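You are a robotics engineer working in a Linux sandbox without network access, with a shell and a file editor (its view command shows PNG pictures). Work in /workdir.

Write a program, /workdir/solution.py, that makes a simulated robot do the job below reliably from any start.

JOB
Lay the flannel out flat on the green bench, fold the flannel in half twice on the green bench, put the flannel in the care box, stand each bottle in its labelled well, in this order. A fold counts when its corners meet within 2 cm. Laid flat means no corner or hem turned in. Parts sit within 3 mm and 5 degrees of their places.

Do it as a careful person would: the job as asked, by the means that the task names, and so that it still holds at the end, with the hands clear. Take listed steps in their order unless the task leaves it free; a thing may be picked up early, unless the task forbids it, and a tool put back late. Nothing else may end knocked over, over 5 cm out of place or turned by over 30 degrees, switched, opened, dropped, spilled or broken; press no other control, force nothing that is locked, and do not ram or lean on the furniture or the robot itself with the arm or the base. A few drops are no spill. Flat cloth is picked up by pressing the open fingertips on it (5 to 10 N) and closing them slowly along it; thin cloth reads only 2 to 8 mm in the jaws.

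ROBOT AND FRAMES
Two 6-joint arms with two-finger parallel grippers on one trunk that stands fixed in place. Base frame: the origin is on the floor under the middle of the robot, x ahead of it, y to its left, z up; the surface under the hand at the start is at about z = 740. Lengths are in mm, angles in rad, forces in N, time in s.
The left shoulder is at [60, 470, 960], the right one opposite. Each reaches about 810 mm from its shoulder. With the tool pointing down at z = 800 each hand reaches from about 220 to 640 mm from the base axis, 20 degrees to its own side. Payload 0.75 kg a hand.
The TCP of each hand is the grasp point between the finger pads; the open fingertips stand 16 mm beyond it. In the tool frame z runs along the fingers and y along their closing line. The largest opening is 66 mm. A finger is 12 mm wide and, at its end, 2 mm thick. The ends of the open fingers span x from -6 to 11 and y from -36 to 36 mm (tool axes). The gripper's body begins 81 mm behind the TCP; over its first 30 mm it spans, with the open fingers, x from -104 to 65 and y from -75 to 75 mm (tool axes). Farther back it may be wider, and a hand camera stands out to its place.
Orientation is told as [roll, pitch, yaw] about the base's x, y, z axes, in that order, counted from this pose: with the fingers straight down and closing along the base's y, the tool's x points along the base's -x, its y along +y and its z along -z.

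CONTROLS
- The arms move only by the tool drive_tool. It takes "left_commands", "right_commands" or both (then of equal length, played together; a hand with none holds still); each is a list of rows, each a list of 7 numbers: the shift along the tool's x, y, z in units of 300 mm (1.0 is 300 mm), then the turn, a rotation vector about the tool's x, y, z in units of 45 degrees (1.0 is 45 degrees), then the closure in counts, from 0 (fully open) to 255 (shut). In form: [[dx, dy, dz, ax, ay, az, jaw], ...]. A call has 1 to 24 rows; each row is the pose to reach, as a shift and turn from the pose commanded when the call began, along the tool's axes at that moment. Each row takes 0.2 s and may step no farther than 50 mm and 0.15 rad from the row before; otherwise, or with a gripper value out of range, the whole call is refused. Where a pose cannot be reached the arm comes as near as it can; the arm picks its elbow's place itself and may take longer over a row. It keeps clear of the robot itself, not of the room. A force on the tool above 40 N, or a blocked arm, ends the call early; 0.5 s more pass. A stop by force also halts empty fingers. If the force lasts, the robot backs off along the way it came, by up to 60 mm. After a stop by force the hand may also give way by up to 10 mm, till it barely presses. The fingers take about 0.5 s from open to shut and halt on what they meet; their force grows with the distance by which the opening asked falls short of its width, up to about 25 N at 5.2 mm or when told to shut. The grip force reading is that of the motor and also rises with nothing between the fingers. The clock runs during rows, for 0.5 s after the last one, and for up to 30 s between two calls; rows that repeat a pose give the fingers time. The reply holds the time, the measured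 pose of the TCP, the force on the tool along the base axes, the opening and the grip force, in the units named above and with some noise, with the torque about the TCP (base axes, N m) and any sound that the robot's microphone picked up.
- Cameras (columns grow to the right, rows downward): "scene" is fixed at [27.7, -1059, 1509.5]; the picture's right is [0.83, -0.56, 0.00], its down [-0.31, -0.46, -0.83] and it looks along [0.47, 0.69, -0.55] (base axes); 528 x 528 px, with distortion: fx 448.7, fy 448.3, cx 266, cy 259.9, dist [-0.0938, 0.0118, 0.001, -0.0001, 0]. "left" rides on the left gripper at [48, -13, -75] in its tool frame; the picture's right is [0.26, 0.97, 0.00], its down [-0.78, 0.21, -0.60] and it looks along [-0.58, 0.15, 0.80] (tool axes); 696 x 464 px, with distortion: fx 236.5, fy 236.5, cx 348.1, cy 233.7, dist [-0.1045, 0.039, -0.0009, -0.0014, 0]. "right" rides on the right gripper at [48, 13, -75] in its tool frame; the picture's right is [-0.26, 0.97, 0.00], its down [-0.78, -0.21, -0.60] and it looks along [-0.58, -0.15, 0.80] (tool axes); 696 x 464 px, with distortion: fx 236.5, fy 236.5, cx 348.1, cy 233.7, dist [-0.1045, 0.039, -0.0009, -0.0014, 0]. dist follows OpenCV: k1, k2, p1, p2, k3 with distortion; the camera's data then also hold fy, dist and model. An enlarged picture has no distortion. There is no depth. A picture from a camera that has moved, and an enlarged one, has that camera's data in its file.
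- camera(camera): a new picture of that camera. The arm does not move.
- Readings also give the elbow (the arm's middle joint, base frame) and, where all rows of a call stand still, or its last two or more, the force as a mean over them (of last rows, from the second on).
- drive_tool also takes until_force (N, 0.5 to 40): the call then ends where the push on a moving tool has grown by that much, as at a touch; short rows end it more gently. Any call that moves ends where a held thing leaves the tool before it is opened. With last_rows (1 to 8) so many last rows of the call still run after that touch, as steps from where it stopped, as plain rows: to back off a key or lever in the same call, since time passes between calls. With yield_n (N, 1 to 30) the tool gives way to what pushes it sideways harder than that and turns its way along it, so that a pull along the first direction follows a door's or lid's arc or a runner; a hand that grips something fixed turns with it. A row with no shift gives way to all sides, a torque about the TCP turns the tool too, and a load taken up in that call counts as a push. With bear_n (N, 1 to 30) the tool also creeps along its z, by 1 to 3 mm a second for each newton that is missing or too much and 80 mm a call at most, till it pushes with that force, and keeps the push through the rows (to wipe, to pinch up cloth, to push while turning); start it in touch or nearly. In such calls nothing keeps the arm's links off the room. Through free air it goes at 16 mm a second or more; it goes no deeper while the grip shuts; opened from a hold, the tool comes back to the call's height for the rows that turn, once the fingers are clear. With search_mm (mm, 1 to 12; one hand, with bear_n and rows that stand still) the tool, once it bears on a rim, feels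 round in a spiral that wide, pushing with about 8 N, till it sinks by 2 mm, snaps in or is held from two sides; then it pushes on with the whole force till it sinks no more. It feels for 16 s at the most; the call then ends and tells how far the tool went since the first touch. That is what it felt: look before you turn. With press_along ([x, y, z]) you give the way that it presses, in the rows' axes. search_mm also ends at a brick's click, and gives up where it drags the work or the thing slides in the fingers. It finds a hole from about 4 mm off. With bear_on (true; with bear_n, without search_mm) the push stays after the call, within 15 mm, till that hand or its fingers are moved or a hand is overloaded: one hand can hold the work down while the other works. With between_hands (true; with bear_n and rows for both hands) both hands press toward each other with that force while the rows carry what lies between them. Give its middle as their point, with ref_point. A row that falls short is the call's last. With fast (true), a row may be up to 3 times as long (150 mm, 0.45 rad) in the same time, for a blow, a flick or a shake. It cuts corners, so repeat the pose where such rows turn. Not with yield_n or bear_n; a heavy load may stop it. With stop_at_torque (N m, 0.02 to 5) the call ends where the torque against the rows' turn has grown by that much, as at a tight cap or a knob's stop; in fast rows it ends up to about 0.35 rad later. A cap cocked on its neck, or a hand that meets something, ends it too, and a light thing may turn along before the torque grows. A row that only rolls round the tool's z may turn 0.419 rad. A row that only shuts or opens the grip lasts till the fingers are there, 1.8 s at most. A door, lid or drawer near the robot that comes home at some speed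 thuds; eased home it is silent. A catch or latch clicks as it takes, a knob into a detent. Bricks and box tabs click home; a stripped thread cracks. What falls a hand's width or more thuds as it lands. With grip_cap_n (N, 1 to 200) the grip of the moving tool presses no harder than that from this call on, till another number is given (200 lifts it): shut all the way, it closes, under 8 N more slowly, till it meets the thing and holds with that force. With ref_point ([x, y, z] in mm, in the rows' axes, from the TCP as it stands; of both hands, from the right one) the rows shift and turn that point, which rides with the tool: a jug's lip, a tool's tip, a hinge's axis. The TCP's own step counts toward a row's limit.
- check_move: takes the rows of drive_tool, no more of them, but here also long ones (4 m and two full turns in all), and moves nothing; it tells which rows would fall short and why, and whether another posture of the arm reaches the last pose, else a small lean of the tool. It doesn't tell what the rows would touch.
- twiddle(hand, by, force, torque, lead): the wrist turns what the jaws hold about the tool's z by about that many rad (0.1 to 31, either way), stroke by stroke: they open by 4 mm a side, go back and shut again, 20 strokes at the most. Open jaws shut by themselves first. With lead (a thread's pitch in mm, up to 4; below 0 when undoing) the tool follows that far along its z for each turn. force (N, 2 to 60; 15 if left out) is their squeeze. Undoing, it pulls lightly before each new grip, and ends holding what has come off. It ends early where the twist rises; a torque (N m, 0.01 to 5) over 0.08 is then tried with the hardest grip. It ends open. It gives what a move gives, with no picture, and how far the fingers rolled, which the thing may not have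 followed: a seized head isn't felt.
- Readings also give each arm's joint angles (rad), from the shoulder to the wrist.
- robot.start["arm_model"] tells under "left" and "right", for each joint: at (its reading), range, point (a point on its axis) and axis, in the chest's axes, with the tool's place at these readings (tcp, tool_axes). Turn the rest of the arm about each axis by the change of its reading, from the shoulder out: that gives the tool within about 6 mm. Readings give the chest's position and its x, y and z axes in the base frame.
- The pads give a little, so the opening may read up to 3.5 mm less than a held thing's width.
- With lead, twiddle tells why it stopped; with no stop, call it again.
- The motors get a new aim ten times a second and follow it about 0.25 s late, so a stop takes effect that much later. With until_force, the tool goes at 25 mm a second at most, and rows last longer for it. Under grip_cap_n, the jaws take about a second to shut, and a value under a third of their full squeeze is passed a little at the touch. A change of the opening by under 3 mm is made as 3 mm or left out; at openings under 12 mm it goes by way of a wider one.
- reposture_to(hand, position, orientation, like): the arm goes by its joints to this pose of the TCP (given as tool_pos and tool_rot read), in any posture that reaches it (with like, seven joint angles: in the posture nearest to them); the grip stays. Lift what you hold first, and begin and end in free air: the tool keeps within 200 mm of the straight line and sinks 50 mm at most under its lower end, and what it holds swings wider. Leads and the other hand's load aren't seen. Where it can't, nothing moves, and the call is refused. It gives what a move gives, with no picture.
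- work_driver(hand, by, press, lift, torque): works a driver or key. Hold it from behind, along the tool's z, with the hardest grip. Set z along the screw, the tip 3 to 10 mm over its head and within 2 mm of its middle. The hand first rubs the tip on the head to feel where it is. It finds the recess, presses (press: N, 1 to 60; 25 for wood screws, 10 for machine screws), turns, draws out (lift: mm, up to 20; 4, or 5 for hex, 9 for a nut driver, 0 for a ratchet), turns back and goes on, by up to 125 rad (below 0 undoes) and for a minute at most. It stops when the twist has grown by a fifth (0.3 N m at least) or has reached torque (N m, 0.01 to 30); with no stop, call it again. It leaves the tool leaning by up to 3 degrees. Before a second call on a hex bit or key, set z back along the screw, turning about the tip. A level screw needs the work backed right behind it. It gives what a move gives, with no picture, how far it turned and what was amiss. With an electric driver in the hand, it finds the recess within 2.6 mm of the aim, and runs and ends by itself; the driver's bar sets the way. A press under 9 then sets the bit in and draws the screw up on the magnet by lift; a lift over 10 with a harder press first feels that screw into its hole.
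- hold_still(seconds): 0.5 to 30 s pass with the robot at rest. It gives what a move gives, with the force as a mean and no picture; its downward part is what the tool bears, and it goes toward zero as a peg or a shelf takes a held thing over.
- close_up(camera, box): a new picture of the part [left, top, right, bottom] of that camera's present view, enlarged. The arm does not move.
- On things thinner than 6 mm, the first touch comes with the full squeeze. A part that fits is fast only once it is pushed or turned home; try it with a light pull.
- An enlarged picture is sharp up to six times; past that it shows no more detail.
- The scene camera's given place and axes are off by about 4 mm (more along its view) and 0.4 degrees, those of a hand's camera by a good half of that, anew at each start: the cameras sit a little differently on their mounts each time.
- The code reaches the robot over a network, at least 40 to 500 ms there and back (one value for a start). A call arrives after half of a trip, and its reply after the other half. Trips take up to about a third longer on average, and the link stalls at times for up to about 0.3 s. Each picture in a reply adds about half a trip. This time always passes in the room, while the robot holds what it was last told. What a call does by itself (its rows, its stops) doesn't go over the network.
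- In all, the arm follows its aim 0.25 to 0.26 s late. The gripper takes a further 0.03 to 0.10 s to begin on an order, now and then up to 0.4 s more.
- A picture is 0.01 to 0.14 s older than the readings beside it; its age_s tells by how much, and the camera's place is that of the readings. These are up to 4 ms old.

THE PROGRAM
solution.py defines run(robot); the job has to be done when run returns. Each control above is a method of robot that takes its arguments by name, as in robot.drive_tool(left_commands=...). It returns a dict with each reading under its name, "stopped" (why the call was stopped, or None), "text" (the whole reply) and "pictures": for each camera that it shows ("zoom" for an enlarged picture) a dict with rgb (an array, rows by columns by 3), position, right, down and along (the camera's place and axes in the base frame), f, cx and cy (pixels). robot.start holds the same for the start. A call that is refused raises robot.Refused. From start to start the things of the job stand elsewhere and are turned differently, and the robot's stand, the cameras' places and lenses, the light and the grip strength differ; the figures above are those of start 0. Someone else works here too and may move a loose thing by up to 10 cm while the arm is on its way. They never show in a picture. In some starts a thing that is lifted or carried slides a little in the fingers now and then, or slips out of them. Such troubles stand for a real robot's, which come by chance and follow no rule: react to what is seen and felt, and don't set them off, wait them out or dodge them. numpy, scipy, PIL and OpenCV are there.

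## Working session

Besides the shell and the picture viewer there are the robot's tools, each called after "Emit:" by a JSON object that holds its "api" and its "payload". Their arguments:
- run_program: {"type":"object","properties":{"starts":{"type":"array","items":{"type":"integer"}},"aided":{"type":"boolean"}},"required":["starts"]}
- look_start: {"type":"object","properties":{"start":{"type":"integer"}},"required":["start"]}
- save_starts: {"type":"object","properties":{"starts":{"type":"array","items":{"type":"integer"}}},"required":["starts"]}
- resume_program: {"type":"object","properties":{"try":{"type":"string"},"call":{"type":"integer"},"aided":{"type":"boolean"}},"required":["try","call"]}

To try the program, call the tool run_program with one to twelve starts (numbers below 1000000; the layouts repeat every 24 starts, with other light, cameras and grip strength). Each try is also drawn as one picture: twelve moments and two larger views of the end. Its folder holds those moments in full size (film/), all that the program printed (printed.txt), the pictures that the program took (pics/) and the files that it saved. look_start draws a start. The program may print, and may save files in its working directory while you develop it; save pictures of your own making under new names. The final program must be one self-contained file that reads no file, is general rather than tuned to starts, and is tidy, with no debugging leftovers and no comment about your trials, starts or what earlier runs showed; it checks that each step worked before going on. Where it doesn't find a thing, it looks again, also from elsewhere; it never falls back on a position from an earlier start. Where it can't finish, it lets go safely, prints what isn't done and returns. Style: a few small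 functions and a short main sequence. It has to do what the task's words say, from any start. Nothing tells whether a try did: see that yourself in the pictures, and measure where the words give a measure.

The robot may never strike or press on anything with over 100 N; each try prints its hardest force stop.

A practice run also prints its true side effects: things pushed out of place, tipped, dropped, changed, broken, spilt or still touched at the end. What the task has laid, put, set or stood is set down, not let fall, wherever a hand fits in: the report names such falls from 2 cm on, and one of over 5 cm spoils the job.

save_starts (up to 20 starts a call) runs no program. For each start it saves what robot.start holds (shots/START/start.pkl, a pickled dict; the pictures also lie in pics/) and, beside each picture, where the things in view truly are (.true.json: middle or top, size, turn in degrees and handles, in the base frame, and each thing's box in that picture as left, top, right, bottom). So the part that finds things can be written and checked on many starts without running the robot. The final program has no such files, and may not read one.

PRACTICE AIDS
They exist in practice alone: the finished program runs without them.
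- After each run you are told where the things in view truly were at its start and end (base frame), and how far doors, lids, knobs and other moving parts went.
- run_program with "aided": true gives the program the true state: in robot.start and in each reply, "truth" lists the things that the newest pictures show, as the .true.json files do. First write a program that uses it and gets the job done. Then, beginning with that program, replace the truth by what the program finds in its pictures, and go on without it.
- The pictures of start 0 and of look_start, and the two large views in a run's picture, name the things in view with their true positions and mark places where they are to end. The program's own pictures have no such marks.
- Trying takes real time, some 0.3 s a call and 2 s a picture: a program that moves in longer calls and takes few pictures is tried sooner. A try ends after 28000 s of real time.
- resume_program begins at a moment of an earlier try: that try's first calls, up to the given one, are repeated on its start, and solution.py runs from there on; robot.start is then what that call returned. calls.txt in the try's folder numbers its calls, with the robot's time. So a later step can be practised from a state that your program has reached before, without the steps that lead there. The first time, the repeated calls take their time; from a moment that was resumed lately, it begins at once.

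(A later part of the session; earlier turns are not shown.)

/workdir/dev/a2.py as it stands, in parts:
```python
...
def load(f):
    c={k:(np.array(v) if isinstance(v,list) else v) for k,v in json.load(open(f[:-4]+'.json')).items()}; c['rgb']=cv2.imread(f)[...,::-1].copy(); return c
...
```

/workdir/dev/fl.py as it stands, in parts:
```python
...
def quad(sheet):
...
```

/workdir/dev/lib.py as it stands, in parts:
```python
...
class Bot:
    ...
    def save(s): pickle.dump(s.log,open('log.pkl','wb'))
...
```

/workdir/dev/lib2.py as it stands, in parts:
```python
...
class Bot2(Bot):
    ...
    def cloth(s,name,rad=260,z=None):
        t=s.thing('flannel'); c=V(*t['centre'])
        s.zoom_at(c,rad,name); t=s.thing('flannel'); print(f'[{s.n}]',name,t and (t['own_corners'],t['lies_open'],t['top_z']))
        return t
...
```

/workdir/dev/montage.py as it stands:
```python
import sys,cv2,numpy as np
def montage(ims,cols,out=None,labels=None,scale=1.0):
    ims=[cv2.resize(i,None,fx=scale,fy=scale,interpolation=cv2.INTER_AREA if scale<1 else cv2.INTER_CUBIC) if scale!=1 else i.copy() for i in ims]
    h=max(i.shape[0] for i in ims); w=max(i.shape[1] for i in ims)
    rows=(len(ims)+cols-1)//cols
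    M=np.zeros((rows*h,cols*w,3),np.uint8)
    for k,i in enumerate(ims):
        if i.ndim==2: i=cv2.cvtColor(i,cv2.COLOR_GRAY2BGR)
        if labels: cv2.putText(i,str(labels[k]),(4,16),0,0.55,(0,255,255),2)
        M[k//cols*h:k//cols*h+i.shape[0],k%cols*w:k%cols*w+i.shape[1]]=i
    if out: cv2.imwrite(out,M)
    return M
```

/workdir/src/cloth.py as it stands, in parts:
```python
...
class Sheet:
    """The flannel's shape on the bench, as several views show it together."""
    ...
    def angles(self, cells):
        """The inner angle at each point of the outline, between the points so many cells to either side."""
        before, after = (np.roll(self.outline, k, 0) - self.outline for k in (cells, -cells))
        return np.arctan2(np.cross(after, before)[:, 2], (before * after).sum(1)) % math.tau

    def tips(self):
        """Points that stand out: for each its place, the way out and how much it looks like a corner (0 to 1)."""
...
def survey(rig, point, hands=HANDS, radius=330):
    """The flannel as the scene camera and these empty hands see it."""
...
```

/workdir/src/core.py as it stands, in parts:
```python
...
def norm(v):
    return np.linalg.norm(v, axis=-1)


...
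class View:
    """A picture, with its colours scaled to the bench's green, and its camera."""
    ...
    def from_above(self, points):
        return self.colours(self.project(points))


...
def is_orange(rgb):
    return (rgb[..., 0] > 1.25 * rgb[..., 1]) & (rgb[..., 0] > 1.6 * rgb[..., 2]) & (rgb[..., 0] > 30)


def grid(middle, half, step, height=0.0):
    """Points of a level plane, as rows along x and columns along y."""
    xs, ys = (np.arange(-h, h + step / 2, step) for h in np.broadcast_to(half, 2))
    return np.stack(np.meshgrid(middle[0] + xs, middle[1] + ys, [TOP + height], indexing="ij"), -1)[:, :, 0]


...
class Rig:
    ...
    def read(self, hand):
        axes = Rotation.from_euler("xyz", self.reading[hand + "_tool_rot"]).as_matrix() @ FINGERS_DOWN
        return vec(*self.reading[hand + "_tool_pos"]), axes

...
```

View /workdir/dev/m0.png

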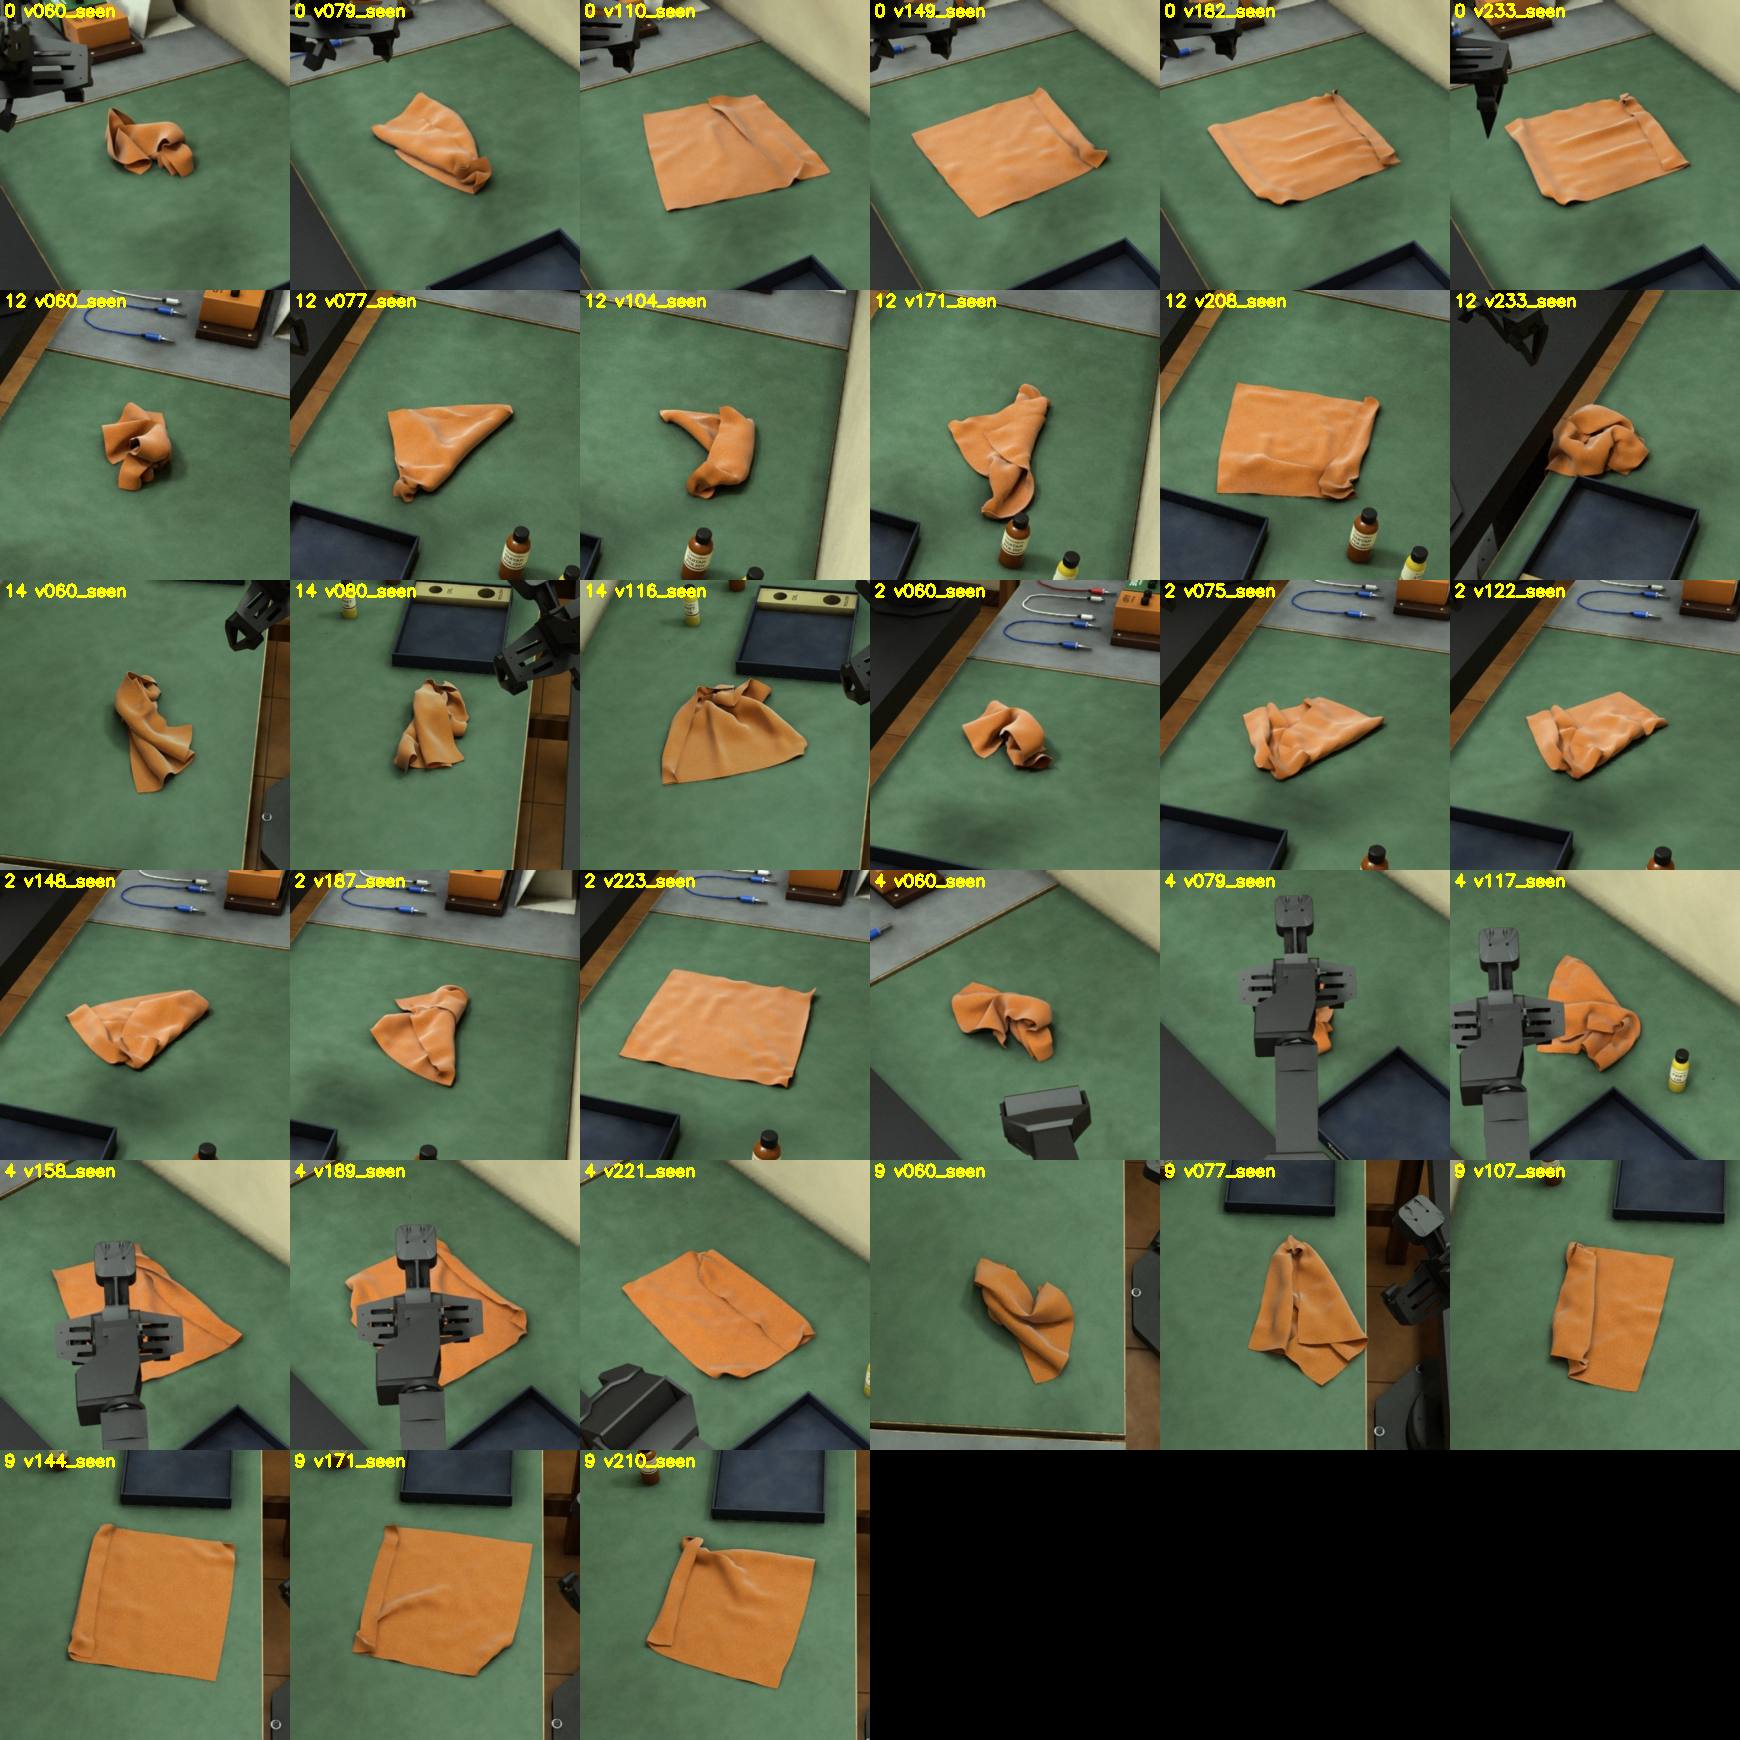

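```bash
cd /workdir; ls runs/*/k*_survey.pkl | wc -l; ls runs/*/k*_aim.pkl | wc -l; cat dev/lib2.py | head -40; cat dev/a11.py | head -40; python3 - <<'EOF'
import json,glob
for s in (0,1,2,3,4,5,9,12):
    f=glob.glob(f'shots/{s}/pics/*scene*.true.json')[0]; d=json.load(open(f))
    d=d if isinstance(d,list) else d.get('things',d)
    for t in d:
        if t['name']=='flannel' or 'bottle' in t['name'] and s<2: print(s,t)
EOF
```

```text
119
149
OFF={'left':np.zeros(6),'right':np.zeros(6)}
def chain(h,p,R):
    W=p-199.7*R[:,2]; d=W-SH[h]; r=math.hypot(*d[:2]); u=V(d[0]/r,d[1]/r,0); n=V(-u[1],u[0],0); D=min(np.linalg.norm(d),605)
    el=math.atan2(d[2],r)+math.acos((305.9**2+D*D-300**2)/(2*305.9*D)); E=SH[h]+305.9*(u*math.cos(el)+V(0,0,math.sin(el)))
    f=unit(W-E); s=1 if h=='right' else -1
    return np.array([V(0,0,s),n,n,s*f,unit(np.cross(f,R[:,2])),s*R[:,2]]),np.array([SH[h],SH[h],E,W,W,W])
def slop(h,p,R):
    A,O=chain(h,p,R); w=np.radians(OFF[h]); return (w[:,None]*np.cross(A,p-O)).sum(0),w@A
def to_read(h,p,R):
    dp,dr=slop(h,p,R); return p-dp,rv(-dr)@R
def to_true(h,p,R):
    dp,dr=slop(h,p,R); return p+dp,rv(dr)@R
class Bot2(Bot):
    def tgo(s,goals,**o):
        return s.go({h:[(*to_read(h,np.asarray(w[0],float),w[1]),*w[2:]) for w in g] for h,g in goals.items()},**o)
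    def tmove(s,h,p,R,jaw=None,**o): return s.tgo({h:[(p,R) if jaw is None else (p,R,jaw)]},**o)
    def tip(s,h):
        p,R=to_true(h,*s.pose(h)); return p+16*R[:,2]
    def settle(s,goals,tol=1.5,n=3):
        for _ in range(n):
            g={}
            for h,(p,R) in goals.items():
                p,R=to_read(h,p,R); q,Q=s.pose(h)
                if np.linalg.norm(p-q)>tol or Rot.from_matrix(R@Q.T).magnitude()>0.015: g[h]=[(s.cmd[h][0]+p-q,R@Q.T@s.cmd[h][1])]
            if not g: break
            s.go(g)
    def cloth(s,name,rad=260,z=None):
        t=s.thing('flannel'); c=V(*t['centre'])
        s.zoom_at(c,rad,name); t=s.thing('flannel'); print(f'[{s.n}]',name,t and (t['own_corners'],t['lies_open'],t['top_z']))
        return t
    def pinch(s,h,P,R,gap=30,press=7,rows=8,dbg=None):
        P=np.asarray(P,float); j=s.counts(gap); T=lambda z: V(P[0],P[1],z)-16*R[:,2]
        s.tgo({h:[(T(840),R,j),(T(765),R,j)]}); s.settle({h:(T(765),R)}); s.show(h,'hover')
        if dbg: s.dump(s.cam(h),dbg+'_hover')
        r=s.move(h,s.cmd[h][0]-V(0,0,45),step=5,until_force=4); s.show(h,'touch'); print('  tip',s.tip(h))
        p,Q=s.cmd[h]; down=[float(x) for x in Q.T@V(0,0,-1)]
        r=s.play({h:[(p,Q,j)]*3+[(p,Q,j+(255-j)*k/rows) for k in range(1,rows+1)]+[(p,Q,255)]*2},bear_n=press,press_along=down); s.show(h,'shut'); print('  tip',s.tip(h), r['text'].split('chest axes')[1][60:])
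        if dbg: s.dump(s.cam(h),dbg+'_shut')
import sys
sys.path.insert(0,'dev')
from lib import *
from montage import montage
ims=[]
for h in SH:
  out=[]
  for s in range(24):
    st=pickle.load(open(f'shots/{s}/start.pkl','rb')); c=st['pictures'][h]
    p,R=np.array(st[h+'_tool_pos']),rpy(st[h+'_tool_rot'])
    T=np.array([[x,y,16] for y in (-33,33) for x in (-6,6,11)]+[[0,0,16],[0,0,0]]); u=project(c,p+T@R.T)
    im=cv2.resize(c['rgb'][130:250,240:456,::-1],None,fx=3,fy=3,interpolation=cv2.INTER_CUBIC); im=np.clip(im*2.,0,255).astype(np.uint8)
    for a in u: cv2.circle(im,tuple(((a-[240,130]+.5)*3).astype(int)),2,(0,0,255),-1)
    if s<6: ims.append(im)
    out.append([c['f'],c['cx'],c['cy'],*(R.T@(c['position']-p))])
  print(np.mean(out,0),np.std(out,0))
montage(ims,3,'dev/m0.png',scale=.8)
0 {'name': 'flannel', 'centre': [448.0, 121.0, 763.0], 'corners': [[379.0, 126.0, 771.0], [465.0, 24.0, 741.0], [507.0, 115.0, 744.0], [423.0, 225.0, 741.0]], 'top_z': 820.0, 'own_corners': [[504.0, 111.0, 741.0], [465.0, 24.0, 741.0], [409.0, 71.0, 741.0], [458.0, 191.0, 766.0]], 'lies_open': 0.17, 'box': [143, 221, 193, 261]}
0 {'name': 'polish bottle', 'centre': [713.0, -410.0, 791.0], 'size': [36.0, 36.0, 102.0], 'yaw': 87.0, 'tilt': 0, 'foot_top_z': [740.0, 842.0], 'box': [335, 274, 352, 312]}
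0 {'name': 'oil bottle', 'centre': [665.0, -357.0, 785.0], 'size': [28.0, 28.0, 90.0], 'yaw': 58.0, 'tilt': 0, 'foot_top_z': [740.0, 830.0], 'box': [311, 274, 323, 307]}
1 {'name': 'flannel', 'centre': [422.0, 139.0, 761.0], 'corners': [[326.0, 170.0, 748.0], [410.0, 33.0, 750.0], [499.0, 190.0, 756.0], [473.0, 277.0, 744.0]], 'top_z': 817.0, 'own_corners': [[462.0, 102.0, 741.0], [398.0, 39.0, 748.0], [372.0, 92.0, 751.0], [473.0, 277.0, 744.0]], 'lies_open': 0.28, 'box': [220, 298, 286, 396]}
1 {'name': 'polish bottle', 'centre': [543.0, -327.0, 791.0], 'size': [36.0, 36.0, 102.0], 'yaw': -174.0, 'tilt': 0, 'foot_top_z': [740.0, 842.0], 'box': [154, 181, 172, 211]}
1 {'name': 'oil bottle', 'centre': [656.0, -238.0, 785.0], 'size': [28.0, 28.0, 90.0], 'yaw': -60.0, 'tilt': 0, 'foot_top_z': [740.0, 830.0], 'box': [120, 218, 136, 244]}
2 {'name': 'flannel', 'centre': [394.0, 102.0, 763.0], 'corners': [[296.0, 136.0, 742.0], [433.0, 12.0, 771.0], [478.0, 40.0, 763.0], [364.0, 232.0, 741.0]], 'top_z': 805.0, 'own_corners': [[455.0, 103.0, 741.0], [478.0, 40.0, 763.0], [357.0, 38.0, 741.0], [364.0, 232.0, 741.0]], 'lies_open': 0.24, 'box': [269, 169, 319, 207]}
3 {'name': 'flannel', 'centre': [356.0, 153.0, 766.0], 'corners': [[308.0, 268.0, 751.0], [339.0, 62.0, 741.0], [393.0, 94.0, 794.0], [369.0, 300.0, 752.0]], 'top_z': 824.0, 'own_corners': [[402.0, 135.0, 741.0], [339.0, 62.0, 741.0], [317.0, 112.0, 747.0], [369.0, 300.0, 752.0]], 'lies_open': 0.24, 'box': [255, 151, 298, 188]}
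4 {'name': 'flannel', 'centre': [460.0, 199.0, 765.0], 'corners': [[401.0, 309.0, 751.0], [438.0, 103.0, 741.0], [503.0, 145.0, 788.0], [473.0, 348.0, 742.0]], 'top_z': 812.0, 'own_corners': [[501.0, 184.0, 741.0], [438.0, 103.0, 741.0], [414.0, 166.0, 742.0], [473.0, 348.0, 742.0]], 'lies_open': 0.24, 'box': [184, 214, 234, 253]}
5 {'name': 'flannel', 'centre': [389.0, 224.0, 762.0], 'corners': [[306.0, 327.0, 748.0], [413.0, 132.0, 762.0], [453.0, 144.0, 754.0], [372.0, 380.0, 750.0]], 'top_z': 808.0, 'own_corners': [[458.0, 216.0, 741.0], [446.0, 133.0, 750.0], [367.0, 173.0, 741.0], [372.0, 380.0, 750.0]], 'lies_open': 0.28, 'box': [171, 161, 231, 219]}
9 {'name': 'flannel', 'centre': [495.0, 362.0, 763.0], 'corners': [[397.0, 448.0, 756.0], [522.0, 273.0, 741.0], [572.0, 276.0, 761.0], [452.0, 494.0, 742.0]], 'top_z': 803.0, 'own_corners': [[532.0, 371.0, 741.0], [522.0, 273.0, 741.0], [460.0, 315.0, 741.0], [452.0, 494.0, 742.0]], 'lies_open': 0.25, 'box': [213, 343, 276, 422]}
12 {'name': 'flannel', 'centre': [478.0, 189.0, 765.0], 'corners': [[417.0, 298.0, 762.0], [460.0, 90.0, 741.0], [527.0, 143.0, 796.0], [483.0, 332.0, 741.0]], 'top_z': 821.0, 'own_corners': [[521.0, 176.0, 741.0], [460.0, 90.0, 741.0], [436.0, 146.0, 742.0], [483.0, 332.0, 741.0]], 'lies_open': 0.24, 'box': [330, 163, 367, 210]}
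```

```bash
cd /workdir; cat > dev/off2.py <<'EOF'
import glob,pickle,sys
exec(open('/workdir/src/core.py').read())
np.set_printoptions(precision=2,suppress=True,linewidth=200)
def unpack(d):
    v=View.__new__(View); v.__dict__.update(d); v.rgb=v.rgb.astype(np.float32); return v
class R: pass
def load(f):
    (things,truth)=pickle.load(open(f,'rb')); rig=R(); rig.bench=things[1]
    return rig,[unpack(v) for v in things[0]],truth
sys.path.insert(0,'/workdir/dev')
from montage import montage
def keep(*a): pass
EOF
cat > dev/t6.py <<'EOF'
exec(open('/workdir/dev/off2.py').read()); exec(open('/workdir/src/cloth.py').read())
rows=[];ims=[];labs=[]
for f in sorted(glob.glob('runs/00[678]*/k*survey.pkl')+glob.glob('runs/012*/k*survey.pkl')):
    try:
        rig,views,truth=load(f); s=Sheet(rig,views)
    except Exception as e: print(f,e); continue
    own=np.array(truth['flannel']['own_corners'])
    pics=[v.from_above(s.points) for v in views]
    anyo=np.any([is_orange(p) for p in pics],0)
    A=np.array([s.angles(c) for c in (6,10,20,32,45)])
    for p,o,sc in s.tips():
        k=norm(s.outline-p).argmin()
        near=norm(s.points-p)<40; inner=(norm(s.points-(p-o*25))<22)&s.mask
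        spill=(anyo&near&~s.mask).sum()/near.sum()
        sd=np.nanmean([np.log(q[inner][:,0]+1).std() if is_orange(q[inner]).mean()>.9 else np.nan for q in pics]) if inner.any() else 0
        d=norm((own-p)[:,:2]); j=d.argmin()
        rows.append([d[j],own[j,2]-740,sc,spill,sd,*A[:,k],truth['flannel']['lies_open']])
np.save('/tmp/tips.npy',rows); r=np.array(rows); y=r[:,0]<14
print(len(r),y.sum())
for i,n in enumerate('d z sc spill sd a6 a10 a20 a32 a45'.split()): print(n,np.nanpercentile(r[y,i],[10,25,50,75,90]),np.nanpercentile(r[~y,i],[10,25,50,75,90]))
for t in (.3,.5,.7,.85): print(t,(y&(r[:,2]>t)).sum(),(~y&(r[:,2]>t)).sum())
EOF
python3 dev/t6.py 2>&1 | grep -v Warn | tail -20
```

```text
runs/008_start9/k078_survey.pkl list index out of range
runs/008_start9/k108_survey.pkl list index out of range
runs/012_start14/k143_survey.pkl the flannel is not to be seen
runs/012_start14/k148_survey.pkl the flannel is not to be seen
runs/012_start14/k153_survey.pkl the flannel is not to be seen
170 67
d [ 1.95  2.77  4.31  8.29 12.37] [20.98 32.21 44.56 74.16 95.54]
z [1.  1.  1.  3.  7.2] [ 1.   1.   2.  14.  24.8]
sc [0.07 0.36 0.73 0.91 0.97] [0.   0.   0.05 0.42 0.73]
spill [0.   0.   0.02 0.09 0.21] [0.01 0.06 0.1  0.19 0.31]
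sd [0.04 0.07 0.11 0.2  0.32] [0.1  0.13 0.19 0.24 0.31]
a6 [1.57 1.76 1.9  2.15 2.36] [1.87 2.06 2.36 2.67 2.88]
a10 [1.57 1.67 1.82 1.97 2.16] [1.79 1.96 2.21 2.48 2.75]
a20 [1.36 1.57 1.67 1.77 1.85] [1.57 1.68 2.   2.35 2.4 ]
a32 [1.16 1.53 1.63 1.7  1.83] [1.49 1.66 1.99 2.4  2.54]
a45 [1.16 1.47 1.65 1.71 1.91] [1.32 1.56 1.87 2.29 2.46]
0.3 51 33
0.5 45 21
0.7 35 13
0.85 25 5
```

```bash
cd /workdir; cat > dev/t7.py <<'EOF'
exec(open('/workdir/dev/off2.py').read()); exec(open('/workdir/src/cloth.py').read()); exec(open('/workdir/dev/fl.py').read())
ims=[];labs=[]
for f in sorted(glob.glob('runs/00[678]*/k*survey.pkl')+glob.glob('runs/012*/k*survey.pkl')):
    try:
        rig,views,truth=load(f); s=Sheet(rig,views)
    except Exception as e: continue
    t=truth['flannel']; own=np.array(t['own_corners'])
    if t['lies_open']<.75: continue
    c=quad(s); print(f[5:],t['lies_open'],'area %.3f'%(s.area/9e4),'own sides',norm(own-np.roll(own,1,0)).round(),'quad',norm(c-np.roll(c,1,0)).round(),own[:,2]-740)
    if t['lies_open']>.85:
      for v in views:
        g=grid(s.middle,200,1,1); im=np.clip(v.from_above(g),0,255).astype(np.uint8)[::-1,::-1,::-1].copy()
        px=lambda p:(int(200-(p[1]-s.middle[1])),int(200-(p[0]-s.middle[0])))
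        for p in s.outline[::3]: cv2.circle(im,px(p),0,(255,255,255))
        for p in own: cv2.circle(im,px(p),3,(255,0,0))
        ims.append(im); labs.append(f[5:22])
montage(ims,6,'dev/m0.png',labs,.75)
EOF
python3 dev/t7.py
```

```text
012_start0/k109_survey.pkl 0.87 area 0.898 own sides [308. 221. 312. 281.] quad [316. 292. 313. 226.] [1. 6. 3. 1.]
012_start0/k148_survey.pkl 0.81 area 0.867 own sides [222. 293. 236. 281.] quad [296. 251. 289. 282.] [1. 1. 5. 1.]
012_start0/k181_survey.pkl 0.8 area 0.820 own sides [168. 269. 244. 260.] quad [294. 256. 280. 263.] [14. 17.  1.  1.]
012_start0/k231_survey.pkl 0.75 area 0.779 own sides [162. 252. 227. 259.] quad [295. 252. 271. 245.] [ 3. 18.  1.  1.]
012_start12/k207_survey.pkl 0.76 area 0.790 own sides [245. 276. 173. 296.] quad [295. 232. 263. 279.] [11. 11.  2.  5.]
012_start2/k221_survey.pkl 0.96 area 1.006 own sides [313. 285. 301. 286.] quad [316. 296. 301. 290.] [ 1. 20.  4.  3.]
012_start4/k188_survey.pkl 0.77 area 0.803 own sides [272. 188. 262. 156.] quad [318. 230. 303. 263.] [ 1.  5. 23.  1.]
012_start9/k143_survey.pkl 0.84 area 0.877 own sides [227. 282. 218. 286.] quad [290. 278. 294. 263.] [ 9.  3.  1. 17.]
012_start9/k170_survey.pkl 0.85 area 0.865 own sides [262. 258. 165. 272.] quad [296. 283. 281. 267.] [ 1.  1. 12. 22.]
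```

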